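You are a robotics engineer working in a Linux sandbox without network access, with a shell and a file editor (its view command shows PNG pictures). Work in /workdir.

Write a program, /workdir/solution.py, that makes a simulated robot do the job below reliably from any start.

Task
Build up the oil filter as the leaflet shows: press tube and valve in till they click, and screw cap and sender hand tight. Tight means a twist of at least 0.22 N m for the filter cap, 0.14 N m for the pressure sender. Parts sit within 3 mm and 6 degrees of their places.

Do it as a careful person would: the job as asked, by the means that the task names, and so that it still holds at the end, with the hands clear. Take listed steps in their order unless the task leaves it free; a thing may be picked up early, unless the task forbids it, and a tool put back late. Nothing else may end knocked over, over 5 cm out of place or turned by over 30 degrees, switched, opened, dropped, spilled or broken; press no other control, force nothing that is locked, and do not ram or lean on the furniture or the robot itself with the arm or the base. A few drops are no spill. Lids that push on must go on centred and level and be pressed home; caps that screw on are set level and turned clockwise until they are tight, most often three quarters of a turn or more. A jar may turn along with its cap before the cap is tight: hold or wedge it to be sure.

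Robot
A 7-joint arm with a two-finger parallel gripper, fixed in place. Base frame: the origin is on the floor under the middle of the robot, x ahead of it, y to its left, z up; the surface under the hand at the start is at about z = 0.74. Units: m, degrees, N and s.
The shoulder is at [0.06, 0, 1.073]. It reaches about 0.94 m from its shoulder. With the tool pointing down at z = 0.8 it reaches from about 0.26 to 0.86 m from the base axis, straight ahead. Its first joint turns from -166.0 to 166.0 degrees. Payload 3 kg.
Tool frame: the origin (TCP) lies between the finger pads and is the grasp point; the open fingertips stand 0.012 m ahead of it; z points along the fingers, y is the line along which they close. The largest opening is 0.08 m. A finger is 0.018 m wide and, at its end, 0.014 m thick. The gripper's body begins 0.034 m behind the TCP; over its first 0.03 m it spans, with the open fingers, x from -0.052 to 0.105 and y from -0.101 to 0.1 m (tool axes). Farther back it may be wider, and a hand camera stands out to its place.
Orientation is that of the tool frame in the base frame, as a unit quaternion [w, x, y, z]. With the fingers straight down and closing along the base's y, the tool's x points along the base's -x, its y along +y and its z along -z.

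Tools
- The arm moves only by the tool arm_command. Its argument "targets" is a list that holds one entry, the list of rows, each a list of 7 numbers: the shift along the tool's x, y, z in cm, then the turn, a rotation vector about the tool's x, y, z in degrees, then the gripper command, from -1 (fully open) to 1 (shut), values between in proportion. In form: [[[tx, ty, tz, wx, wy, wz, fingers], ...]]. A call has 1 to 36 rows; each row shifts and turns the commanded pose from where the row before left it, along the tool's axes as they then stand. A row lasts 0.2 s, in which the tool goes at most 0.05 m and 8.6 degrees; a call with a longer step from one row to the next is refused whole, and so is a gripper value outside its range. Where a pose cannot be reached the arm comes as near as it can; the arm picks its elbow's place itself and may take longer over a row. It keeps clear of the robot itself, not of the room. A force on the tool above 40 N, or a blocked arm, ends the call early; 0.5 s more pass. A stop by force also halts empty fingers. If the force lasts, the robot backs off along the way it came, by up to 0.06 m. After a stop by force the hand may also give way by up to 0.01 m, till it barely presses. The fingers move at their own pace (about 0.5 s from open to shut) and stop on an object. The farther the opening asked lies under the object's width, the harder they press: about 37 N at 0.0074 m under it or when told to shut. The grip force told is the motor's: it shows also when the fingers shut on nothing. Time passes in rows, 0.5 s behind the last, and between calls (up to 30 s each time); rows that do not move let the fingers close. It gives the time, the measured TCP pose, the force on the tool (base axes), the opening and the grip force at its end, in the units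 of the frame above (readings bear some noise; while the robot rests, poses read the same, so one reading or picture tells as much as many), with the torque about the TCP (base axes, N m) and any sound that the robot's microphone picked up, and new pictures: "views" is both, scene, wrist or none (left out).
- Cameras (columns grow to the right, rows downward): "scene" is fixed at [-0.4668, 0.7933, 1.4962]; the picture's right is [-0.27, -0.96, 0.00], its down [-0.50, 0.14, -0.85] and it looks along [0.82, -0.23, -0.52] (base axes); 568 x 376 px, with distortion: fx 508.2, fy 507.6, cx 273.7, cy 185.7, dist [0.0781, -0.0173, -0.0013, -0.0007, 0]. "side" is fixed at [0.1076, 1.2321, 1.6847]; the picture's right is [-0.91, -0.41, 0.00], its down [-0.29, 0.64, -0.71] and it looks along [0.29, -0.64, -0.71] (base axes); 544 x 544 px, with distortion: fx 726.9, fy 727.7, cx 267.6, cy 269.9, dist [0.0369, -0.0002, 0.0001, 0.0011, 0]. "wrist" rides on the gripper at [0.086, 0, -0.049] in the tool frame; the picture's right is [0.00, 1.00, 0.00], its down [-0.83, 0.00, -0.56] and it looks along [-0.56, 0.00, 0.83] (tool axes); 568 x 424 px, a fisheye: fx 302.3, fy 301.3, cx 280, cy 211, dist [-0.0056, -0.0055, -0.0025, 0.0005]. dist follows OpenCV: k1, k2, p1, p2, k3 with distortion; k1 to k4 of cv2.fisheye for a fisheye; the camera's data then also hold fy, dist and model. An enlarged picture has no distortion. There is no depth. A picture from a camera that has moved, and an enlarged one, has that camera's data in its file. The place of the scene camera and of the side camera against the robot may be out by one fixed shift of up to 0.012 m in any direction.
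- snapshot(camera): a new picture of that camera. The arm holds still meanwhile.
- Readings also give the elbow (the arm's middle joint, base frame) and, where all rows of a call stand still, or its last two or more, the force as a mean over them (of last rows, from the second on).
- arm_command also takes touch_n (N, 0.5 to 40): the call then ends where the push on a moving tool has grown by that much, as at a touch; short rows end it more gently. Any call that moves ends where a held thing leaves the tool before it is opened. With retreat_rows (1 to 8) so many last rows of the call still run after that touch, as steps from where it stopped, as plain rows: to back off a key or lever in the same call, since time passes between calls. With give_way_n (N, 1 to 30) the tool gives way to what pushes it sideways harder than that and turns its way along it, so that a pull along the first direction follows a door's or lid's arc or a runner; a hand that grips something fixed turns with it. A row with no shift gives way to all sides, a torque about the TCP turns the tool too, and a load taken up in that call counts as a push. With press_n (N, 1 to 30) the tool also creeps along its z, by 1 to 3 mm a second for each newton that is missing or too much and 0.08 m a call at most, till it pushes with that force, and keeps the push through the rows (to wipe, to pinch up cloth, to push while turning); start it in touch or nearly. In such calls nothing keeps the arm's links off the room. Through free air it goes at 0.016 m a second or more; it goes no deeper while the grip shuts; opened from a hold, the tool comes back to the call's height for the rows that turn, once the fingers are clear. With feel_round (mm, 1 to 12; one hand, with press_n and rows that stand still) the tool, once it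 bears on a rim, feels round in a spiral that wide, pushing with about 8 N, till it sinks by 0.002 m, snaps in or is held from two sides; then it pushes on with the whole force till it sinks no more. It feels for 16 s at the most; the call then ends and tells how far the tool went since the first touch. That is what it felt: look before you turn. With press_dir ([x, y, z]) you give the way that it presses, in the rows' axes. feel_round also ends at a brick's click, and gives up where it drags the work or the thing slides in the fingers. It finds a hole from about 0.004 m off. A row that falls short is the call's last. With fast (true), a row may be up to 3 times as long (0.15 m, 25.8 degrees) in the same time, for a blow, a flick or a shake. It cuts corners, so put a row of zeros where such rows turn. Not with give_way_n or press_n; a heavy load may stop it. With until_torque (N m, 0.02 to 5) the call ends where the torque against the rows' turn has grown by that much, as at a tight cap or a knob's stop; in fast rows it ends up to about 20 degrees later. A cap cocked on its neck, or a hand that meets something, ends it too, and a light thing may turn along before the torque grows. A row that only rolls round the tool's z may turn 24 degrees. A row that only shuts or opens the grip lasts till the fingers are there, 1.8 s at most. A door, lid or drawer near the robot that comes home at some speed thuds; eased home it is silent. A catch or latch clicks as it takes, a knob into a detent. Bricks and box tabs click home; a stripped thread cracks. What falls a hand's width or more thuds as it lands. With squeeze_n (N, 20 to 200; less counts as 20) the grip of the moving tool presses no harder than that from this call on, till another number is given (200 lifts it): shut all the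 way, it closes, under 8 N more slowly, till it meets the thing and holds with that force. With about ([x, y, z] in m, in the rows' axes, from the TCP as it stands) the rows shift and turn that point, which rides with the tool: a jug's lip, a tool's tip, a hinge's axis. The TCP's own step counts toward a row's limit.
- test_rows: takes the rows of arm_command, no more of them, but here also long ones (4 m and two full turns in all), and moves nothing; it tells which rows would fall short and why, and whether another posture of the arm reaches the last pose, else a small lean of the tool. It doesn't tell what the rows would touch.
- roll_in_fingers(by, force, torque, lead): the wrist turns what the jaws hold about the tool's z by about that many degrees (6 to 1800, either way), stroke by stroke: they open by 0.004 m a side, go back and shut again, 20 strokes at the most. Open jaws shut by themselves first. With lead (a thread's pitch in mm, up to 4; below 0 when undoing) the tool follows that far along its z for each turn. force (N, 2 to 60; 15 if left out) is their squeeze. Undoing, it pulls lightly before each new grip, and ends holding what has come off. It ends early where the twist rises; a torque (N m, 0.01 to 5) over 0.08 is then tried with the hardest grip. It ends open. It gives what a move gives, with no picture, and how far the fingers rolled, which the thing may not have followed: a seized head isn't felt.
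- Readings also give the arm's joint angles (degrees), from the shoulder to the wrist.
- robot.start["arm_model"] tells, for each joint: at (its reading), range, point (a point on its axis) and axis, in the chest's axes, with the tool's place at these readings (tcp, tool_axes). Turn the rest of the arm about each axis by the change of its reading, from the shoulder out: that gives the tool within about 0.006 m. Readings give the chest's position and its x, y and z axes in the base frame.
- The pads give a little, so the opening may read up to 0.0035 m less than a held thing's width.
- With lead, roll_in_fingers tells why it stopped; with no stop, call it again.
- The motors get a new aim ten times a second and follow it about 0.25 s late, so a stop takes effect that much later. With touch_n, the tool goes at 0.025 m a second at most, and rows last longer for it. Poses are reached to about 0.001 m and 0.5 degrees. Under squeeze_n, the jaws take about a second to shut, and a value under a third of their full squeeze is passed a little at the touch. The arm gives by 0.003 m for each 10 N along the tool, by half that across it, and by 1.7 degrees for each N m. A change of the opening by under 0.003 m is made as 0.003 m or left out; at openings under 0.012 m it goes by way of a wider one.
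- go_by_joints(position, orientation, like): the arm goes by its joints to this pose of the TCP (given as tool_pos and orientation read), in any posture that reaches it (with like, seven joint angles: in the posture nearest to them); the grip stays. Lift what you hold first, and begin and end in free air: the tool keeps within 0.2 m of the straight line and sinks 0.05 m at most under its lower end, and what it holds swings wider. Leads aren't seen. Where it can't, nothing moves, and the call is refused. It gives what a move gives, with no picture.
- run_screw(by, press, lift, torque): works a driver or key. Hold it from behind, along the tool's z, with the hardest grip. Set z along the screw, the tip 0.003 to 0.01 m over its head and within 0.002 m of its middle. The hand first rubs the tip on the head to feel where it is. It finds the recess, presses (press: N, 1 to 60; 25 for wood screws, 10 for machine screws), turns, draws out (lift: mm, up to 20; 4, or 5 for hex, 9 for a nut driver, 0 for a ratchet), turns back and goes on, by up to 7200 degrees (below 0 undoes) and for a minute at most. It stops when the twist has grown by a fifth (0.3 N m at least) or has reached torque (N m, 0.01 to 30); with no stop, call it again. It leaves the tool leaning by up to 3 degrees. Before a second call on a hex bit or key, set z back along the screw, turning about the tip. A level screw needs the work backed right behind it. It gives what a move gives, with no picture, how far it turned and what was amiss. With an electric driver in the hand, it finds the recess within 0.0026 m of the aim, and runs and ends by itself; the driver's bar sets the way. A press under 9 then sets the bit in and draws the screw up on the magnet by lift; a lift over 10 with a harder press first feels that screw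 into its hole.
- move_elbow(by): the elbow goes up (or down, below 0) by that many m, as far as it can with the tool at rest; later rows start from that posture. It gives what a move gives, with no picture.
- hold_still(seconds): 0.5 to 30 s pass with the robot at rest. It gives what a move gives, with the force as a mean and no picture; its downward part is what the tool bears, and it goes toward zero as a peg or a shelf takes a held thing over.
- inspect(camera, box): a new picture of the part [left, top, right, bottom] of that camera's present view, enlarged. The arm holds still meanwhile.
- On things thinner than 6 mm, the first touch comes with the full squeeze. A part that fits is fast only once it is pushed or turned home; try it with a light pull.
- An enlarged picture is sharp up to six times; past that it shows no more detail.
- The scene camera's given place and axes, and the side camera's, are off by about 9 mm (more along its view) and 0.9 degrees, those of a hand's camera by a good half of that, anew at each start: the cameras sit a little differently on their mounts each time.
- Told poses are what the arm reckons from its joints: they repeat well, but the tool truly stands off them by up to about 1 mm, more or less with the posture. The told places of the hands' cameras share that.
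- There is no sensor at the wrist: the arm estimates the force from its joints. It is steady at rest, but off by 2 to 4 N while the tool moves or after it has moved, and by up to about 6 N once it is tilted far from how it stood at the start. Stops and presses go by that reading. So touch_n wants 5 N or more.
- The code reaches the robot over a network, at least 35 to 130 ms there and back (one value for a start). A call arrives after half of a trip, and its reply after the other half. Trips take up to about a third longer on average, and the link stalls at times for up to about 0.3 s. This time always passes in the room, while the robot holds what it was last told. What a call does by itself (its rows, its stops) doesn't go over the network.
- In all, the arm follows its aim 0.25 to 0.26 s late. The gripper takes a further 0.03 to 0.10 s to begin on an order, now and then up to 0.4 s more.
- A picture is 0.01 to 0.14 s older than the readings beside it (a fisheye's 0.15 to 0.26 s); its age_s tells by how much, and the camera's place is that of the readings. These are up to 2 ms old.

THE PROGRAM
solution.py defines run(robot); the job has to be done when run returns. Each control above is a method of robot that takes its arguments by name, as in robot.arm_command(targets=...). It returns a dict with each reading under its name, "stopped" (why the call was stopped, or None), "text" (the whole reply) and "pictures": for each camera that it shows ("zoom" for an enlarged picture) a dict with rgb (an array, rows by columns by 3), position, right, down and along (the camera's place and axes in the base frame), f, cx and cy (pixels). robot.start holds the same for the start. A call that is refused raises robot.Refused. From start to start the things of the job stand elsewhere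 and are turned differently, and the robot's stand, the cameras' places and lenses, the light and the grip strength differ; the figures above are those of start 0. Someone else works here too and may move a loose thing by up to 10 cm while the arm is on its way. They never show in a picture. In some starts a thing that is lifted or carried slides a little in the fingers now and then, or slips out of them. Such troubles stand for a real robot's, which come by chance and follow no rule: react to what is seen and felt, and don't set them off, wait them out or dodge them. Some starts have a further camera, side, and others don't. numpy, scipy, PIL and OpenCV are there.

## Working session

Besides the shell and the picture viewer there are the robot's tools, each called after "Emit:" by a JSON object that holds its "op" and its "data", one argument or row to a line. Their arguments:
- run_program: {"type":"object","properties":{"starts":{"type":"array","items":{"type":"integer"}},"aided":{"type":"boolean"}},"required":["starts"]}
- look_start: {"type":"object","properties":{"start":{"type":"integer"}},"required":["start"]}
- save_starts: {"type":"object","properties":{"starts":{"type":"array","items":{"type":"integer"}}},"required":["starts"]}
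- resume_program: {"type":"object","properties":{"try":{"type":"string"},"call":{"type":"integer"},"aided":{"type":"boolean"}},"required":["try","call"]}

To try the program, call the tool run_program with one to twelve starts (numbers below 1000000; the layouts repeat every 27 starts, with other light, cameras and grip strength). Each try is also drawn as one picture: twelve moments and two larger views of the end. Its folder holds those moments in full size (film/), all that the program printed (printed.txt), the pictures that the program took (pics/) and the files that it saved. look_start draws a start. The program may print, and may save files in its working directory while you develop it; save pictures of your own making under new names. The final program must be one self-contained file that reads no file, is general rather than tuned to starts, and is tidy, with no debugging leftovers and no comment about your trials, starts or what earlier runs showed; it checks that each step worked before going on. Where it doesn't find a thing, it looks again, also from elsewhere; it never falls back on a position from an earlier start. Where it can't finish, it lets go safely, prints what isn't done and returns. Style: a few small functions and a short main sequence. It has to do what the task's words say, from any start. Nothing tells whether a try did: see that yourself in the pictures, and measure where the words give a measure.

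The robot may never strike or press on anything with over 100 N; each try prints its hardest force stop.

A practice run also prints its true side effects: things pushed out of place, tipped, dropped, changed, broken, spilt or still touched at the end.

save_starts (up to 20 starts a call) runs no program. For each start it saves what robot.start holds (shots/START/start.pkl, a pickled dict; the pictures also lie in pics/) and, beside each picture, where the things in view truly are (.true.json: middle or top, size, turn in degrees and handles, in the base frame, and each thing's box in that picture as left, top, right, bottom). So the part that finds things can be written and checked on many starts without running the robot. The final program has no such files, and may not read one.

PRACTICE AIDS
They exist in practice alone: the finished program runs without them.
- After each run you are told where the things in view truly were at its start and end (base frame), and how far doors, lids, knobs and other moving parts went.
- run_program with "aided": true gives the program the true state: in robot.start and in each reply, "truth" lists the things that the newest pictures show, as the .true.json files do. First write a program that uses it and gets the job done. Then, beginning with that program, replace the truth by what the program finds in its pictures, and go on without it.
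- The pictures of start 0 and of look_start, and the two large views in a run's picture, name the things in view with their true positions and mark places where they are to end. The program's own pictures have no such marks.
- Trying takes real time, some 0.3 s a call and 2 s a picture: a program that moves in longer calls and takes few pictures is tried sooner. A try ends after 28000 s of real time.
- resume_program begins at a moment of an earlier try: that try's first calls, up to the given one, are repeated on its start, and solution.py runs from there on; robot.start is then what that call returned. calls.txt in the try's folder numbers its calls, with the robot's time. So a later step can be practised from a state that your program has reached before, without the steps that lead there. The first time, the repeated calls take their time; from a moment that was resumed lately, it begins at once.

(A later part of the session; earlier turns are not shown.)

```bash
cd /workdir && ls && wc -l src/*.py dbg.py && cat src/a_base.py src/b_shapes.py src/c_models.py
```

```text
cal0.pkl
dbg.py
dev.py
devlib.py
exp_common.py
exp_fmt.py
g1.py
g2.py
g3.py
g3b.py
g4.py
k1.py
k2.py
k3.py
k4.py
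lib0.py
mk.sh
mont.py
p1.py
p10.py
p11.py
p12.py
p13.py
p14.py
p15.py
p16.py
p2.py
p3.py
p4.py
p5.py
p6.py
p7.py
p8.py
p9.py
pics
prof
runs
shots
solution.py
src
src_old
start0
summ.py
t1.py
v
  149 src/a_base.py
  140 src/b_shapes.py
   83 src/c_models.py
  211 src/d_view.py
   84 src/f_arm.py
  131 src/g_move.py
  207 src/h_find.py
  180 src/i_carry.py
  242 src/j_job.py
   38 dbg.py
 1465 total
from contextlib import suppress
from functools import cached_property, lru_cache
from itertools import product

import cv2
import numpy as np
from scipy import ndimage
from scipy.optimize import least_squares
from scipy.spatial import ConvexHull
from scipy.spatial.transform import Rotation

MM = 0.001
X, Y, Z = np.eye(3)


class Trouble(Exception):
    """A step did not work out."""


class NoWay(Trouble):
    """The arm cannot get where it is wanted; it has not moved."""


class NotSeen(Trouble):
    def __init__(self, name):
        super().__init__(name + " was not found")


# ---------------------------------------------------------------- geometry

def unit(v):
    v = np.asarray(v, float)
    return v / np.linalg.norm(v, axis=-1, keepdims=True)


def turn(axis, degrees):
    return Rotation.from_rotvec(unit(axis) * np.radians(degrees)).as_matrix()


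def heading(degrees):
    return np.array([np.cos(np.radians(degrees)), np.sin(np.radians(degrees)), 0.0])


def bearing(v):
    return float(np.degrees(np.arctan2(v[1], v[0])))


def angle_between(a, b):
    return float(np.degrees(np.arccos(np.clip(unit(a) @ unit(b), -1, 1))))


def frame(z, x):
    """The axes whose third is z and whose first is as near to x as can be."""
    z = unit(z)
    x = unit(x - z * (z @ x))
    return np.column_stack([x, np.cross(z, x), z])


class Pose:
    """A place p and axes R; pose @ pose chains them, pose @ points maps points."""

    def __init__(self, p=(0, 0, 0), R=np.eye(3)):
        self.p, self.R = np.array(p, float), np.array(R, float)

    def __matmul__(self, other):
        if isinstance(other, Pose):
            return Pose(self.p + self.R @ other.p, self.R @ other.R)
        return np.asarray(other) @ self.R.T + self.p

    @property
    def inv(self):
        return Pose(-self.R.T @ self.p, self.R.T)

    @property
    def z(self):
        return self.R[:, 2]

    def shifted(self, by):
        return Pose(self.p + by, self.R)

    def nudged(self, step):
        """Shifted by step[:3] and turned about its own place by the rotation vector step[3:]."""
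        return Pose(self.p + step[:3], Rotation.from_rotvec(step[3:]).as_matrix() @ self.R)

    def step_to(self, other):
        return np.r_[other.p - self.p, Rotation.from_matrix(other.R @ self.R.T).as_rotvec()]


def hand_axes(yaw, tilt=0.0):
    """Fingers down with the camera facing along yaw, then tipped forward by tilt."""
    return turn(Z, yaw) @ turn(Y, -tilt) @ np.diag([-1.0, 1.0, -1.0])


# ---------------------------------------------------------------- kinematics

class Kinematics:
    def __init__(self, start):
        model, chest = start["arm_model"], np.array(start["chest position"])
        self.zero = np.radians(model["at"])
        self.low, self.high = np.radians(model["range"]).T
        self.points, self.axes = np.array(model["point"]) + chest, unit(model["axis"])
        tool_axes = Rotation.from_matrix(np.array(model["tool_axes"]).T).as_matrix()
        self.tool = Pose(np.array(model["tcp"]) + chest, tool_axes)
        self.shoulder = self.points[1]

    def chain(self, q):
        """The tool's pose, and a point and the axis of each joint."""
        turns = Rotation.from_rotvec(self.axes * (q - self.zero)[:, None]).as_matrix()
        link, points, axes = Pose(), [], []
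        for point, axis, R in zip(self.points, self.axes, turns):
            points.append(link @ point)
            axes.append(link.R @ axis)
            link = link @ Pose(point - R @ point, R)
        return link @ self.tool, np.array(points), np.array(axes)

    def margin(self, q):
        """Degrees left to the nearest joint limit."""
        return float(np.degrees(np.minimum(q - self.low, self.high - q).min()))

    def solve(self, goal, q, ease=True):
        """Joint angles near q that reach the goal, or None; ease lets them drift off their limits."""
        weights = np.r_[1, 1, 1, 0.3, 0.3, 0.3]
        for i in range(60):
            tool, points, axes = self.chain(q)
            error = tool.step_to(goal) * weights
            if np.linalg.norm(error) < 2e-4 and (i > 14 or not ease):
                return q
            J = np.vstack([np.cross(axes, tool.p - points).T, axes.T]) * weights[:, None]
            inverse = J.T @ np.linalg.inv(J @ J.T + 1e-4 * np.eye(6))
            step = inverse @ error
            if ease and i < 14:
                push = np.maximum(0, self.low + 0.6 - q) - np.maximum(0, q - self.high + 0.6)
                push[[2, 4]] -= q[[2, 4]] * [0.25, 0.05]
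                step += push - inverse @ (J @ push)
            q = np.clip(q + step * min(1, 0.4 / np.abs(step).max()), self.low, self.high)
        return None

    def posture(self, goal):
        """An elbow-up posture for the goal, or None."""
        wrist = goal.p - 0.2 * goal.z - self.shoulder
        if np.linalg.norm(wrist) > 0.8:
            return None
        q = np.radians([bearing(wrist), 15, 0, 115, 0, 50, 0])
        tool = self.chain(q)[0]
        upright = Rotation.align_vectors([tool.z], [goal.z])[0].as_matrix()
        offset = tool.R.T @ upright @ goal.R[:, 0]
        middle = (self.low[6] + self.high[6]) / 2
        q[6] = (np.arctan2(offset[1], offset[0]) - middle + np.pi) % (2 * np.pi) - np.pi + middle
        return self.solve(goal, np.clip(q, self.low, self.high))


# ---------------------------------------------------------------- shapes (given in mm, kept in m)

class Round:
    """A cone or cylinder about an upright axis. rims names the edges worth seeking:
    0 its foot, 1 its top, s its sides, b the mouth of its bore."""

    def __init__(self, z0, z1, r0, r1=None, bore=0.0, at=(0, 0), rims="", colour=None):
        self.z0, self.z1, self.r0, self.bore = z0 * MM, z1 * MM, r0 * MM, bore * MM
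        self.r1 = self.r0 if r1 is None else r1 * MM
        self.at, self.rims, self.colour = np.array([*at, 0]) * MM, rims, colour
        self.outline = np.vstack([circle(self.at + self.z0 * Z, self.r0)[0], circle(self.at + self.z1 * Z, self.r1)[0]])

    def distance(self, P):
        """About how far the points lie outside (below 0: inside)."""
        r, z = np.hypot(P[..., 0] - self.at[0], P[..., 1] - self.at[1]), P[..., 2]
        side = r - np.interp(z, [self.z0, self.z1], [self.r0, self.r1])
        if self.bore:
            side = np.maximum(side, self.bore - r)
        return outside(side, np.maximum(self.z0 - z, z - self.z1))

    def edges(self, eye):
        """Points on the edges as seen from the eye, and the edges' directions there."""
        circles = {"0": (self.r0, self.z0), "1": (self.r1, self.z1), "b": (self.bore, self.z1)}
        found = [circle(self.at + z * Z, r) for key, (r, z) in circles.items() if key in self.rims]
        to_eye = eye - self.at
        slope = (self.r1 - self.r0) / (self.z1 - self.z0)
        cosine = (self.r0 + slope * (to_eye[2] - self.z0)) / np.hypot(*to_eye[:2])
        if "s" in self.rims and abs(cosine) < 1:
            for sign in (-1, 1):
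                out = heading(bearing(to_eye) + sign * np.degrees(np.arccos(cosine)))
                found.append(line(self.at + self.z0 * Z + self.r0 * out, self.at + self.z1 * Z + self.r1 * out))
        return found


class Prism:
    """An upright prism on convex corners that run anticlockwise."""

    def __init__(self, z0, z1, corners, rims="", colour=None):
        self.z0, self.z1, self.rims, self.colour = z0 * MM, z1 * MM, rims, colour
        self.corners = np.c_[np.array(corners) * MM, np.zeros(len(corners))]
        self.normals = unit(np.cross(np.roll(self.corners, -1, 0) - self.corners, Z))
        self.offsets = (self.normals * self.corners).sum(1, keepdims=True)
        self.outline = np.vstack([self.corners + self.z0 * Z, self.corners + self.z1 * Z])

    def distance(self, P):
        side = (self.normals @ P.T - self.offsets).max(0)
        return outside(side, np.maximum(self.z0 - P[..., 2], P[..., 2] - self.z1))

    def edges(self, eye):
        found = []
        for a, b in zip(self.corners, np.roll(self.corners, -1, 0)):
            ends = {"0": (a + self.z0 * Z, b + self.z0 * Z), "1": (a + self.z1 * Z, b + self.z1 * Z),
                    "s": (a + self.z0 * Z, a + self.z1 * Z)}
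            found += [line(*ends[key]) for key in self.rims]
        return found


class Hoop:
    """A level ring of round cord that lies on z = 0."""

    def __init__(self, radius, cord, colour):
        self.radius, self.cord, self.colour = radius * MM, cord * MM, colour
        self.outline = Round(0, 2 * cord, radius + cord).outline

    def distance(self, P):
        return np.hypot(np.hypot(P[..., 0], P[..., 1]) - self.radius, P[..., 2] - self.cord) - self.cord

    def edges(self, eye):
        P, T = circle(self.cord * Z, self.radius)
        return [(P + side * self.cord * unit(np.cross(T, eye - P)), T) for side in (-1, 1)]


def outside(side, end):
    return np.hypot(np.maximum(side, 0), np.maximum(end, 0)) + np.minimum(np.maximum(side, end), 0)


def block(x0, x1, y0, y1, z0, z1, **look):
    return Prism(z0, z1, [(x0, y0), (x1, y0), (x1, y1), (x0, y1)], **look)


def hexagon(z0, z1, across_flats, **look):
    return Prism(z0, z1, [heading(30 + 60 * k)[:2] * across_flats / np.sqrt(3) for k in range(6)], **look)


def circle(centre, radius):
    a = np.linspace(0, 2 * np.pi, int(np.clip(radius / MM * 4, 24, 90)), endpoint=False)
    cos, sin = np.cos(a), np.sin(a)
    return centre + radius * np.array([cos, sin, 0 * a]).T, np.array([-sin, cos, 0 * a]).T


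def line(a, b):
    count = int(np.clip(np.linalg.norm(b - a) / (1.5 * MM), 1, 40))
    share = (np.arange(count)[:, None] + 0.5) / count
    return a + share * (b - a), np.tile(unit(b - a), (count, 1))


def lattice(low, high, step):
    return np.stack(np.meshgrid(*[np.arange(a, b, step) for a, b in zip(low, high)], indexing="ij"), -1)


class Shape:
    """A thing made of such pieces."""

    def __init__(self, *pieces):
        self.pieces = pieces
        self.outline = np.vstack([piece.outline for piece in pieces])
        self.middle = (self.outline.min(0) + self.outline.max(0)) / 2
        self.radius = np.linalg.norm(self.outline - self.middle, axis=1).max()

    def distance(self, P):
        return np.min([piece.distance(P) for piece in self.pieces], axis=0)

    def trace(self, P, rays, steps=16):
        """Follows the rays from the points: where each comes nearest to the shape, and how near."""
        nearest, gap = P, np.full(len(P), np.inf)
        for _ in range(steps):
            d = self.distance(P)
            nearest, gap = np.where(((d < gap) & (gap > 0))[:, None], P, nearest), np.minimum(d, gap)
            P = P + rays * (np.maximum(d, 0) + 0.5 * MM)[:, None]
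        return nearest, gap

    def hides(self, P, eye):
        rays = unit(eye - P)
        hidden = np.linalg.norm(np.cross(self.middle - P, rays), axis=1) < self.radius
        if hidden.any():
            hidden[hidden] = self.trace(P[hidden] + 0.8 * MM * rays[hidden], rays[hidden])[1] < -0.05 * MM
        return hidden

    @cached_property
    def skin(self):
        """Points all over the surface."""
        step = max(3 * MM, self.radius / 25)
        P = lattice(self.outline.min(0) - step / 2, self.outline.max(0) + step, step).reshape(-1, 3)
        P = P[np.abs(self.distance(P)) < 0.6 * step]
        for _ in range(2):
            slope = np.column_stack([self.distance(P + e) - self.distance(P - e) for e in np.eye(3) * 1e-4])
            P = P - unit(slope + 1e-12) * self.distance(P)[:, None]
        return np.vstack([P, self.outline])


# ---------------------------------------------------------------- the things of the job

class Part(Shape):
    """A loose part, with its origin at its lower end. Lengths are given in mm and kept in m.

    rests: the ways it may lie, as the height of its middle and the tilt of its axis;
    holds: the ways to take it, as the height of the grip on it, the tilt of the hand, and the grip's offset in x and y;
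    width and squeeze: of that grip;
    seat: where it belongs, as x and z on the housing;
    mouth: how high its lower end is where it begins to go on or in, and sits: how high at the most once it has.
    """

    def __init__(self, name, pieces, rests, holds, width, squeeze, seat, mouth, sits):
        super().__init__(*pieces)
        self.name, self.width, self.squeeze = name, width * MM, squeeze
        self.rests = [Pose(height * MM * Z, turn(Y, tilt)) @ Pose(-self.middle) for height, tilt in rests]
        self.holds = [Pose(np.array([x, y, height]) * MM, hand_axes(0, tilt)) for height, tilt, x, y in holds]
        self.seat, self.mouth, self.sits = np.array([seat[0], 0, seat[1]]) * MM, mouth * MM, sits * MM
        self.opening = min(OPEN, self.width * 1.1 + 8 * MM)


OPEN = 0.08
HOUSING = Shape(block(-61.5, 115, -54.6, 54.6, 0, 6, rims="1", colour="navy"),
                Round(6, 40, 38, bore=25, rims="1", colour="grey"),
                Round(40, 52.3, 27.3, bore=25, rims="1b", colour="grey"),
                Round(6, 34, 25, bore=6.6, rims="b", colour="grey"),
                Round(6, 33.7, 15, bore=5.2, at=(80, 0), rims="1b", colour="grey"),
                block(36, 68, -9, 9, 6, 27, colour="grey"),
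                *[Round(6, 28, 3.5, at=42 * heading(rib)[:2], colour="grey") for rib in (-110, -50, 50, 110, 180)],
                *[Round(6, 12, 6, at=bolt, colour="grey") for bolt in product((-50, 104.5), (-43.5, 43.5))])
BOARD = Shape(block(-40, 118, -45, 45, 0, 16, rims="01s"),
              block(-30, 30, 16.2, 21.6, 16, 24, rims="1"), block(-30, 30, -21.6, -16.2, 16, 24, rims="1"),
              Round(15.9, 16.01, 5.3, at=(58, 0), rims="1"), Round(15.9, 16.01, 4.7, at=(98, -24), rims="1"))
TUBE = Part("centre tube",
            [Round(0, 10, 5.5, rims="0s", colour="cream"), Round(10, 60, 8.9, rims="s", colour="cream"),
             Round(60, 72.5, 9, bore=4.5, rims="0s", colour="cream"), Round(72.5, 74, 9, 7.7, bore=4.5, colour="cream")],
            rests=[(43, 0), (9, 90)],
            holds=[(54, 0, 0, 0), (56, 20, 0, 0), (56, -20, 0, 0), (58, 35, 0, 0), (52, -75, 7.5, 0), (54, -55, 8, 0)],
            width=18, squeeze=200, seat=(0, 26), mouth=34, sits=32)
ELEMENT = Part("filter element",
               [Round(0, 3, 22.8, bore=10, rims="0", colour="black"), Round(3, 59, 22.4, bore=10, rims="s", colour="amber"),
                Round(59, 62, 22.8, bore=10.5, rims="01s", colour="black")],
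               rests=[(31, 0), (22.8, 90)],
               holds=[(54, 0, 0, 0), (54, 20, 0, 0), (54, -20, 0, 0), (54, 35, 0, 0), (42, -70, 2, 0), (48, -50, 3, 0)],
               width=45.6, squeeze=20, seat=(0, 36), mouth=100, sits=39)
VALVE = Part("bypass valve",
             [Round(0, 10, 4.1, rims="s", colour="amber"), Round(10, 11.5, 11, rims="0", colour="amber"),
              Round(11.5, 19.9, 10.3, colour="cream"), Round(19.9, 21, 10.9, rims="01", colour="amber")],
             rests=[(10.7, 0), (11, 90)],
             holds=[(22, 0, 0, 0), (24, 20, 0, 0), (24, -20, 0, 0), (24, 35, 0, 0), (21, -75, 6, 0), (23, -55, 7, 0)],
             width=22, squeeze=200, seat=(0, 91), mouth=100, sits=97)
RING = Part("sealing ring", [Hoop(30, 2, colour="green")],
            rests=[(26, 0), (2, 0)],
            holds=[(height, tilt, 0, y) for height, tilt in ((11, 0), (12, 20), (12.7, 0)) for y in (30, -30)],
            width=4, squeeze=20, seat=(0, 40), mouth=102, sits=42)
CAP = Part("filter cap",
           [Round(0, 8.5, 33.2, bore=28, rims="01s", colour="black"), Round(8.5, 66, 32.3, bore=28, rims="s", colour="black"),
            Round(66, 72, 32.3, 30.5, colour="black"), Round(72, 77, 30.5, 25.8, rims="1", colour="black"),
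            hexagon(77, 93, 27, rims="01s", colour="black")],
           rests=[(33, 90), (46.5, 0)],
           holds=[(66, 0, 0, 0), (50, -70, 6, 0), (44, -85, 5, 0), (58, -55, 6, 0), (62, -40, 5, 0)],
           width=67, squeeze=200, seat=(0, 45), mouth=54, sits=56)
SENDER = Part("pressure sender",
              [Round(0, 9.2, 4.4, rims="s", colour="amber"), hexagon(9.2, 20.2, 24, rims="01s", colour="amber"),
               Round(20.2, 25.2, 10.3, rims="1s", colour="amber"), Round(25.2, 42, 9.45, rims="s", colour="blue"),
               Round(42, 49, 6.45, rims="1s", colour="blue")],
              rests=[(11, 96), (24.5, 0)],
              holds=[(35, -78, 7, 0), (37, -65, 8, 0), (34, -86, 6.5, 0), (41, -35, 0, 0)],
              width=18.9, squeeze=200, seat=(80, 25), mouth=33.7, sits=32.8)
PARTS = [TUBE, ELEMENT, VALVE, RING, CAP, SENDER]

PALM = Shape(block(-19, 19, -101, 101, -45, -34), block(-24, 24, -101, 101, -60, -45), block(-32, 32, -101, 101, -105, -60),
             block(-52, -19, -15, 15, -82, -45), block(74, 114, -14, 14, -82, -41), block(30, 55, -8, 8, -105, -75),
             block(55, 80, -8, 8, -92, -60), block(-27, 27, -88, 0, -140, -108), Round(-270, -105, 48))


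@lru_cache(maxsize=None)
def fingers(opening):
    half = opening / 2 / MM
    return Shape(*[block(-9, 9, *sorted([side * (half + a), side * (half + b)]), z0, z1)
                   for side in (-1, 1) for a, b, z0, z1 in ((0, 14, -8, 12), (3, 20, -17, -8), (8, 28, -36, -17))])
```

```bash
cd /workdir && cat src/d_view.py src/f_arm.py src/g_move.py
```

```text
# ---------------------------------------------------------------- pictures

CAMERA = Pose([0.086, 0, -0.049], frame(np.array([-0.5617, 0, 0.8273]), Y))

# Colours against that of the table, as logarithms: brightness, red over green, green over blue; then their spreads.
COLOURS = {"wood": (-0.1, 0.0, 0.0, 0.3, 0.05, 0.06), "white": (0.5, -0.2, -0.28, 0.2, 0.05, 0.07),
           "grey": (-0.25, -0.23, -0.3, 0.35, 0.06, 0.08), "black": (-0.9, -0.22, -0.3, 0.3, 0.08, 0.1),
           "navy": (-0.45, -0.42, -0.52, 0.25, 0.07, 0.08), "blue": (-0.2, -0.65, -0.8, 0.35, 0.15, 0.15),
           "green": (-0.2, -0.55, 0.0, 0.25, 0.2, 0.1), "cream": (0.15, -0.17, -0.15, 0.3, 0.05, 0.07),
           "amber": (-0.5, 0.02, 0.3, 0.45, 0.08, 0.18)}


def tones(rgb):
    r, g, b = np.moveaxis(np.log(np.float32(rgb) + 10), -1, 0)
    return np.stack([(r + g + b) / 3, r - g, g - b], -1)


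def lens_pixels(lens, P):
    """Where points, given in the camera's frame, show in its picture."""
    if lens.get("model") == "fisheye":
        r = np.hypot(P[..., :1], P[..., 1:2]) + 1e-9
        angle = np.arctan2(r, P[..., 2:])
        flat = P[..., :2] * (angle * np.polyval([*lens["dist"][::-1], 1], np.minimum(angle ** 2, 2)) / r)
    else:
        flat = P[..., :2] / np.maximum(P[..., 2:], 1e-3)
    return flat * [lens["f"], lens.get("fy", lens["f"])] + [lens["cx"], lens["cy"]]


class View:
    """A picture of the hand's camera, with the hand's pose and opening, the camera's mount and the table's tones."""

    def __init__(self, picture, tool_pos, opening, mount, table):
        self.lens, self.rgb, self.opening, self.table = picture, picture["rgb"], opening, table
        axes = np.column_stack([picture[key] for key in ("right", "down", "along")])
        self.tool = Pose(tool_pos, Rotation.from_matrix(axes).as_matrix() @ CAMERA.R.T)
        self.camera = self.tool @ mount

    def pixels(self, P):
        return lens_pixels(self.lens, self.camera.inv @ P)

    def cover(self, things, margin):
        """The mask of the pixels that these shapes take up in these poses."""
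        mask = np.zeros(self.rgb.shape[:2], np.uint8)
        for shape, pose in things:
            for piece in shape.pieces:
                corners = pose @ piece.outline
                spots = self.pixels(np.vstack([corners, (corners[:, None] + corners[:8]).reshape(-1, 3) / 2]))
                cv2.fillConvexPoly(mask, cv2.convexHull(np.int32(spots.clip(-1e4, 1e4))), 1)
        return cv2.dilate(mask, np.ones((2 * margin + 1,) * 2)) > 0

    @cached_property
    def colours(self):
        """How likely each pixel is of each of the COLOURS; all 0 where the hand is in the way, and on the border."""
        means, spreads = np.float32(list(COLOURS.values())).reshape(-1, 2, 3).transpose(1, 0, 2)
        own = tones(cv2.GaussianBlur(self.rgb, (0, 0), 0.7)) - self.table
        likely = (1 + (((own[:, :, None] - means) / spreads) ** 2).sum(-1) / 8) ** -5.5 / spreads.prod(1)
        likely /= likely.sum(-1, keepdims=True)
        likely[self.cover([(fingers(self.opening), self.tool)], 6)] = 0
        likely[(self.rgb.max(-1) < 6)] = 0
        likely[[0, -1]] = likely[:, [0, -1]] = 0
        return likely

    def spots(self, P):
        """The rows and columns of the points' pixels."""
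        u, v = np.moveaxis(self.pixels(P) + 0.5, -1, 0).astype(int)
        return v.clip(0, self.rgb.shape[0] - 1), u.clip(0, self.rgb.shape[1] - 1)

    def shows(self, P, colour):
        """How likely the points show in this colour."""
        return self.colours[(*self.spots(P), list(COLOURS).index(colour))]

    @cached_property
    def soft(self):
        return cv2.GaussianBlur(np.log(np.float32(self.rgb) + 25), (0, 0), 0.9)

    def contrast(self, spots, normals, reach):
        """How sharply the colour changes at each pixel along the normals, from -reach to reach."""
        along = np.arange(-reach - 1, reach + 2)[None, :, None] * normals[:, None]
        total = 0
        for side in (-1.5, 0, 1.5):
            grid = np.float32(spots[:, None] + along + side * normals[:, None, ::-1] * [1, -1])
            total += cv2.remap(self.soft, grid[..., 0], grid[..., 1], cv2.INTER_LINEAR, borderMode=cv2.BORDER_REPLICATE)
        return np.linalg.norm(total[:, 2:] - total[:, :-2], axis=2) / 6


# ---------------------------------------------------------------- fitting a shape to edges

def visible_edges(shape, pose, view, others):
    """Points on the shape's edges that the view shows, and their directions, in the shape's frame."""
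    eye = view.camera.p
    found = [edge for piece in shape.pieces for edge in piece.edges(pose.inv @ eye)]
    P, T = (np.vstack(column) for column in zip(*found))
    spots = view.pixels(pose @ P)
    keep = ((spots > 4) & (spots < np.array(view.rgb.shape[1::-1]) - 5)).all(1)
    for blocker, place in ((shape, pose), (fingers(view.opening), view.tool), *others):
        keep[keep] = ~blocker.hides(place.inv @ (pose @ P[keep]), place.inv @ eye)
    return P[keep], T[keep]


class Track:
    """The contrast across a shape's edges in one view, and how the edges move when the shape goes its ways."""

    def __init__(self, shape, pose, ways, view, spread, others):
        P, T = visible_edges(shape, pose, view, others)
        self.size = len(P)
        if not self.size:
            return
        spots = view.pixels(pose @ P)
        normals = unit(view.pixels(pose @ (P + 1e-4 * T)) - spots)[:, ::-1] * [1, -1]
        self.slopes = 1e3 * np.column_stack([((view.pixels(pose.nudged(way / 1e3) @ P) - spots) * normals).sum(1)
                                             for way in ways])
        self.sigma = max(1.0, spread * view.lens["f"] / np.linalg.norm(view.camera.p - pose @ shape.middle))
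        reach = int(3 * self.sigma + 3)
        self.offsets = np.arange(-reach, reach + 1)
        contrast = view.contrast(spots, normals, reach)
        peaks = ndimage.maximum_filter1d(contrast, 5, axis=1)
        self.strength = (contrast / (peaks + 1e-6)) ** 6 * peaks ** 2 / (peaks ** 2 + 0.04 ** 2)

    def pull(self, step):
        """Where each edge point is drawn to (pixels), and how firmly."""
        near = self.strength * np.exp(-0.5 * ((self.offsets - (self.slopes @ step)[:, None]) / self.sigma) ** 2)
        total = near.sum(1) + 1e-9
        return near @ self.offsets / total, total / (total + 0.5) / self.sigma ** 2

    def found(self, step):
        near = np.abs(self.offsets - (self.slopes @ step)[:, None]) < 1.6 * self.sigma
        return (self.strength * near).max(1) > 0.3


def align(shape, guess, ways, views, spread, others=(), rounds=6):
    """Moves a shape's edges onto those of the pictures; returns its pose and the share of the edges that were found.

    ways are the nudges by which the guess may be off, and spread (m) is how far off the edges may be at first.
    Others may hide the shape.
    """
    x, score = np.zeros(len(ways)), 0.0
    for blur in np.geomspace(spread, 0.25 * MM, rounds):
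        tracks = [Track(shape, guess.nudged(x @ ways), ways, view, blur, others) for view in views]
        tracks = [track for track in tracks if track.size]
        if not tracks:
            return guess, 0.0
        step = np.zeros(len(ways))
        for _ in range(6):
            A, b = np.eye(len(ways)) * 0.5, -0.5 * x
            for track in tracks:
                aim, weight = track.pull(step)
                A = A + track.slopes.T @ (track.slopes * weight[:, None])
                b = b + track.slopes.T @ (aim * weight)
            step = np.linalg.solve(A, b)
        x = x + step
        score = np.concatenate([track.found(step) for track in tracks]).mean()
    return guess.nudged(x @ ways), score


# ---------------------------------------------------------------- seeking a shape by its colours

def template(shape, pose, eye, count):
    """About so many points that the eye sees on the shape and just beside it: the points, the colours of the
    pieces there, and whether they are on it."""
    sight = Pose(eye, frame(pose @ shape.middle - eye, X))
    outline = sight.inv @ (pose @ shape.outline)
    flat, margin = outline[:, :2] / outline[:, 2:], 3 * MM + shape.radius / 8
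    low, high = flat.min(0) - margin / outline[:, 2].min(), flat.max(0) + margin / outline[:, 2].min()
    flat = lattice(low, high, np.sqrt((high - low).prod() / 500)).reshape(-1, 2)
    P = (pose.inv @ sight) @ (np.c_[flat, np.ones(len(flat))] * outline[:, 2].min())
    P, gap = shape.trace(P, unit(P - pose.inv @ eye))
    chosen = np.flatnonzero((gap < 0) | (gap > 2 * MM) & (gap < 2 * MM + margin))
    chosen = chosen[np.argsort(np.arange(len(chosen)) * 0.618034 % 1)[:count]]
    colours = np.array([list(COLOURS).index(piece.colour) for piece in shape.pieces])
    nearest = np.argmin([piece.distance(P[chosen]) for piece in shape.pieces], axis=0)
    return pose @ P[chosen], colours[nearest], gap[chosen] < 0


def likeness(shape, pose, shifts, views, count):
    """How well the views' colours suit the shape in this pose with each of the shifts: 1 at the best."""
    suits, seen = np.zeros((2, len(shifts))), np.zeros((2, len(shifts)))
    for view in views:
        P, colours, on = template(shape, pose, view.camera.p, count)
        rows, columns = view.spots(shifts[:, None] + P)
        sides = np.float32([on, ~on]) / np.maximum([[on.sum()], [(~on).sum()]], 1)
        suits += sides @ view.colours[rows, columns, colours].T
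        seen += sides @ (view.colours[rows, columns, 0] > 0).T
    on, beside = suits / np.maximum(seen, 0.5 * len(views))
    return on - beside


def scan(shape, rest, yaws, cells, views, best=3):
    """The likeliest poses of a shape that rests like this on one of the cells, with their likeness."""
    def search(cells, yaws, count):
        middle = cells.mean(0)
        poses = [Pose(middle, turn(Z, yaw)) @ rest for yaw in yaws]
        scores = np.array([likeness(shape, pose, cells - middle, views, count) for pose in poses])
        return scores.max(0), np.asarray(yaws)[scores.argmax(0)]

    own = sorted({list(COLOURS).index(piece.colour) for piece in shape.pieces})
    probes = rest @ shape.skin[::len(shape.skin) // 12] * 0.8
    hints = sum(view.colours[..., own].sum(-1)[view.spots(cells[:, None] + probes)].mean(1) for view in views)
    cells = cells[np.argsort(-hints)[:3000]]
    rough, found = search(cells, yaws[::2], 60)[0], []
    around = lattice([-4, -4, 0], [5, 5, 1], 1).reshape(-1, 3)
    while len(found) < best and rough.max() > -1:
        peak = cells[rough.argmax()]
        rough[np.linalg.norm(cells - peak, axis=1) < shape.radius] = -1
        near = peak + around * shape.radius / 8
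        scores, turns = search(near, yaws, 120)
        near, yaw = near[scores.argmax()] + around * shape.radius / 40, turns[scores.argmax()]
        scores, turns = search(near, yaw + np.arange(-8, 9, 4) * (len(yaws) > 1), 250)
        found.append((scores.max(), Pose(near[scores.argmax()], turn(Z, turns[scores.argmax()])) @ rest))
    return sorted(found, key=lambda entry: -entry[0])


# ---------------------------------------------------------------- the arm

ROW_UNITS = np.repeat([100, 180 / np.pi], 3)


class Arm:
    """The robot's controls. pose is where the tool is, aim where it has been told to be;
    load is the part that it carries and held that part's pose in the tool's frame."""

    def __init__(self, robot):
        self.robot, self.kin = robot, Kinematics(robot.start)
        self.lens, self.mount, self.opening = robot.start["pictures"]["wrist"], CAMERA, OPEN
        seen = tones(self.lens["rgb"]).reshape(-1, 3)
        warmth = seen[:, 1] + seen[:, 2]
        self.table = np.median(seen[warmth > np.percentile(warmth, 97) - 0.25], axis=0)
        self.load, self.held, self.clicked = None, None, False
        self.note(robot.start)
        self.aim = self.pose

    def note(self, reply):
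        w, x, y, z = reply["orientation"]
        self.pose = Pose(reply["tool_pos"], Rotation.from_quat([x, y, z, w]).as_matrix())
        self.q, self.width = np.radians(reply["joint angles"]), reply["width"]
        self.force, self.torque = np.array(reply["force"]), np.array(reply["wrist_torque"])
        self.stopped, self.text = reply["stopped"], reply["text"]
        self.clicked |= any(sound in str(reply.get("heard")) for sound in ("snap", "click"))

    def follow(self, poses, **options):
        """Leads the tool through the poses, one a row, till they end or it is stopped."""
        rows = []
        for pose in poses:
            row = np.round((self.aim.step_to(pose).reshape(2, 3) @ self.aim.R).ravel() * ROW_UNITS, 2)
            self.aim = self.aim @ Pose().nudged(row / ROW_UNITS)
            rows.append([*row.tolist(), float(np.clip(1 - 2 * self.opening / OPEN, -1, 1))])
        for i in range(0, len(rows), 36):
            self.note(self.robot.arm_command(targets=[rows[i:i + 36]], **options))
            if self.stopped:
                break
        if self.stopped or "press_n" in options:
            self.aim = self.pose

    def line(self, goal, pace=0.03, spin=7.0, rest=0, **options):
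        """Moves the tool straight to the goal, by at most pace (m) and spin (degrees) a row."""
        whole = self.aim.step_to(goal)
        count = int(max(np.linalg.norm(whole[:3]) / pace, np.degrees(np.linalg.norm(whole[3:])) / spin)) + 1
        self.follow([self.aim.nudged(whole * k / count) for k in range(1, count + 1)] + [goal] * rest, **options)

    def shift(self, by, pace=0.03, **options):
        self.line(self.aim.shifted(by), pace, **options)

    def swing(self, goal, q):
        """Moves by the joints to the goal, in the posture q."""
        x, y, z, w = Rotation.from_matrix(goal.R).as_quat().tolist()
        self.note(self.robot.go_by_joints(position=goal.p.tolist(), orientation=[w, x, y, z],
                                          like=np.degrees(q).tolist()))
        self.aim = self.pose if self.stopped else goal

    def grip(self, opening, squeeze=200):
        self.opening = opening
        self.follow([self.aim] * 3, squeeze_n=squeeze)

    def press(self, force, **options):
        self.follow([self.aim] * 6, press_n=force, press_dir=(-self.aim.R[2]).tolist(), **options)

    def ease_off(self):
        """Lifts the tool till it no longer presses down."""
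        for _ in range(4):
            if self.force[2] > 3:
                self.shift(self.force[2] * 0.4 * MM * Z, 3 * MM, rest=1)

    def look(self, at=None, radius=None):
        """A picture of the hand's camera: all that it sees, or enlarged round a point."""
        if at is None:
            picture = self.robot.snapshot(camera="wrist")["pictures"]["wrist"]
        else:
            seen = (self.pose @ self.mount).inv @ at
            middle = lens_pixels(self.lens, seen)
            half = max(45, self.lens["f"] * np.arctan2(radius, np.linalg.norm(seen)))
            size = np.array(self.lens["rgb"].shape[1::-1])
            box = np.r_[np.clip(middle - half, 0, size - 20), np.clip(middle + half, 20, size)]
            picture = self.robot.inspect(camera="wrist", box=box.round().astype(int).tolist())["pictures"]["zoom"]
        return View(picture, self.pose.p, round(self.width, 3), self.mount, self.table)


# ---------------------------------------------------------------- moving among the things

HOVER = 0.07


def depth_in(hull, P):
    return -(P[..., :2] @ hull.equations[:, :2].T + hull.equations[:, 2]).max(-1)


class Bench:
    """What is known of the table: its height, the places of the things, points on whatever else is on it,
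    and the bounds within which there is no wall."""

    def __init__(self, arm):
        self.height, self.places, self.clutter = 0.74, {}, np.zeros((0, 3))
        self.missed, self.moves = False, dict.fromkeys(PARTS, 0)
        hand = arm.pose @ PALM.outline
        start = np.vstack([circle(np.zeros(3), 0.3)[0], *[hand + 0.03 * heading(45 * k) for k in range(8)]])
        self.bounds = ConvexHull(start[:, :2])

    def cells(self, low, high, step, place=Pose()):
        return (place @ lattice([*low, 0], [*high, step], step)[:, :, 0]) * [1, 1, 0] + self.height * Z

    def widen(self, view):
        """Takes in the bare table that the view shows."""
        cells = self.cells((-1.2, -1.2), (1.2, 1.2), 0.01)
        bare = ndimage.binary_erosion(view.shows(cells, "wood") > 0.6, iterations=3)
        self.bounds = ConvexHull(np.vstack([self.bounds.points[self.bounds.vertices], cells[bare][:, :2]]))

    def room(self, P):
        """How far the points stay off the table and the bounds."""
        return min(P[:, 2].min() - self.height, depth_in(self.bounds, P).min())

    def ground(self, middle, reach, step):
        """Cells round a point, on the table or on the housing's plate."""
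        cells = self.cells((-reach, -reach), (reach, reach), step, Pose(middle))
        cells, plate = cells[np.linalg.norm((cells - middle)[..., :2], axis=2) < reach], HOUSING.pieces[0]
        cells[plate.distance(self.places[HOUSING].inv @ cells + plate.z1 / 2 * Z) < 0, 2] += plate.z1
        return cells

    def seat(self, part):
        return Pose(self.places[HOUSING] @ part.seat)

    def others(self, *shapes):
        return [(shape, pose) for shape, pose in self.places.items() if shape not in shapes]

    def cloud(self, *without):
        return np.vstack([self.clutter, *[pose @ shape.skin for shape, pose in self.others(*without)]])

    def gap(self, shape, pose, cloud):
        """How far the shape stays off these and the cloud's points."""
        local = pose.inv @ cloud
        local = local[((local > shape.outline.min(0) - 0.03) & (local < shape.outline.max(0) + 0.03)).all(1)]
        return shape.distance(local).min(initial=self.room(pose @ shape.outline))

    def hand_room(self, tool, opening, cloud):
        """The room round the hand beyond the least that it needs."""
        return min(self.gap(PALM, tool, cloud) - 5 * MM, 4 * self.gap(fingers(opening), tool, cloud))

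    def arm_room(self, joints, cloud):
        balls = np.vstack([np.linspace(joints[3], joints[5], 8), joints[6]])
        return np.linalg.norm(cloud[::5, None] - balls, axis=2).min(initial=self.room(balls)) - 0.075


def comfort(arm, bench, tool, opening, cloud, lift=HOVER):
    """How well the hand can come straight down to this pose: below 0 not at all, 1 with room to spare."""
    room = 1.0
    for height in np.arange(0, lift + 0.02, 0.02):
        room = min(room, bench.hand_room(tool.shifted(height * Z), opening, cloud) / 0.012)
        if room < 0:
            return room
    above = arm.kin.posture(tool.shifted(lift * Z))
    q = None if above is None else arm.kin.solve(tool, above, ease=False)
    if q is None:
        return -1.0
    slack = (min(arm.kin.margin(q), arm.kin.margin(above)) - 4) / 12
    return min(room, slack, bench.arm_room(arm.kin.chain(q)[1], cloud) / 0.02)


def way_is_free(arm, bench, start, end, cloud):
    """Whether the arm and its load stay clear from posture to posture."""
    for q in np.linspace(start, end, int(np.abs(end - start).max() / 0.07) + 2):
        tool, joints, _ = arm.kin.chain(q)
        load = bench.gap(arm.load, tool @ arm.held, cloud) if arm.load else 1
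        if min(bench.hand_room(tool, OPEN, cloud), bench.arm_room(joints, cloud), load) < 0.012:
            return False
    return True


def raised(tool, height):
    """The pose that much higher, and drawn towards the robot where that is much."""
    return tool.shifted(height * Z - max(0, height - 0.05) * 0.6 * heading(bearing(tool.p)))


def travel(arm, bench, goal):
    """Takes the tool to the goal, going over the things by no more than is needed."""
    cloud = bench.cloud(arm.load)
    for up, down in sorted(product((0, 0.05, 0.1, 0.17, 0.25), repeat=2), key=sum):
        start, end = raised(arm.aim, up), raised(goal, down)
        first, last = arm.kin.solve(start, arm.q, ease=False), arm.kin.posture(end)
        if first is None or last is None or not way_is_free(arm, bench, first, last, cloud):
            continue
        if up:
            arm.line(raised(arm.aim, min(up, 0.05)))
            arm.line(start)
        arm.swing(end, last)
        if down and not arm.stopped:
            arm.line(raised(goal, min(down, 0.05)))
            arm.line(goal)
        if arm.stopped:
            raise Trouble("the arm was stopped on its way: " + arm.stopped)
        return
    raise NoWay("there is no free way for the arm")


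def go_to_see(arm, bench, target, distance, side=0, pitch=56):
    """Points the camera at the target, from about so many degrees to the side and above."""
    cloud = bench.cloud()
    blockers = [(shape, pose.inv) for shape, pose in bench.others() if shape.distance(pose.inv @ target[None]) > 0.012]
    for more_side, more_pitch in sorted(product(range(-120, 121, 30), (0, 12, -12, 24, -24)),
                                        key=lambda more: abs(more[0]) + 2 * abs(more[1])):
        tool = Pose(R=hand_axes(bearing(target) + side + more_side, 55.8 - pitch - more_pitch))
        eye = target - distance * (tool @ CAMERA).z
        tool = tool.shifted(eye - tool @ CAMERA.p)
        if any(shape.hides(into @ target[None], into @ eye)[0] for shape, into in blockers):
            continue
        if bench.hand_room(tool, OPEN, cloud) > 0.02 and comfort(arm, bench, tool, OPEN, cloud, 0) > 0.4:
            return travel(arm, bench, tool)
    raise NoWay("there is no place to look from")
```

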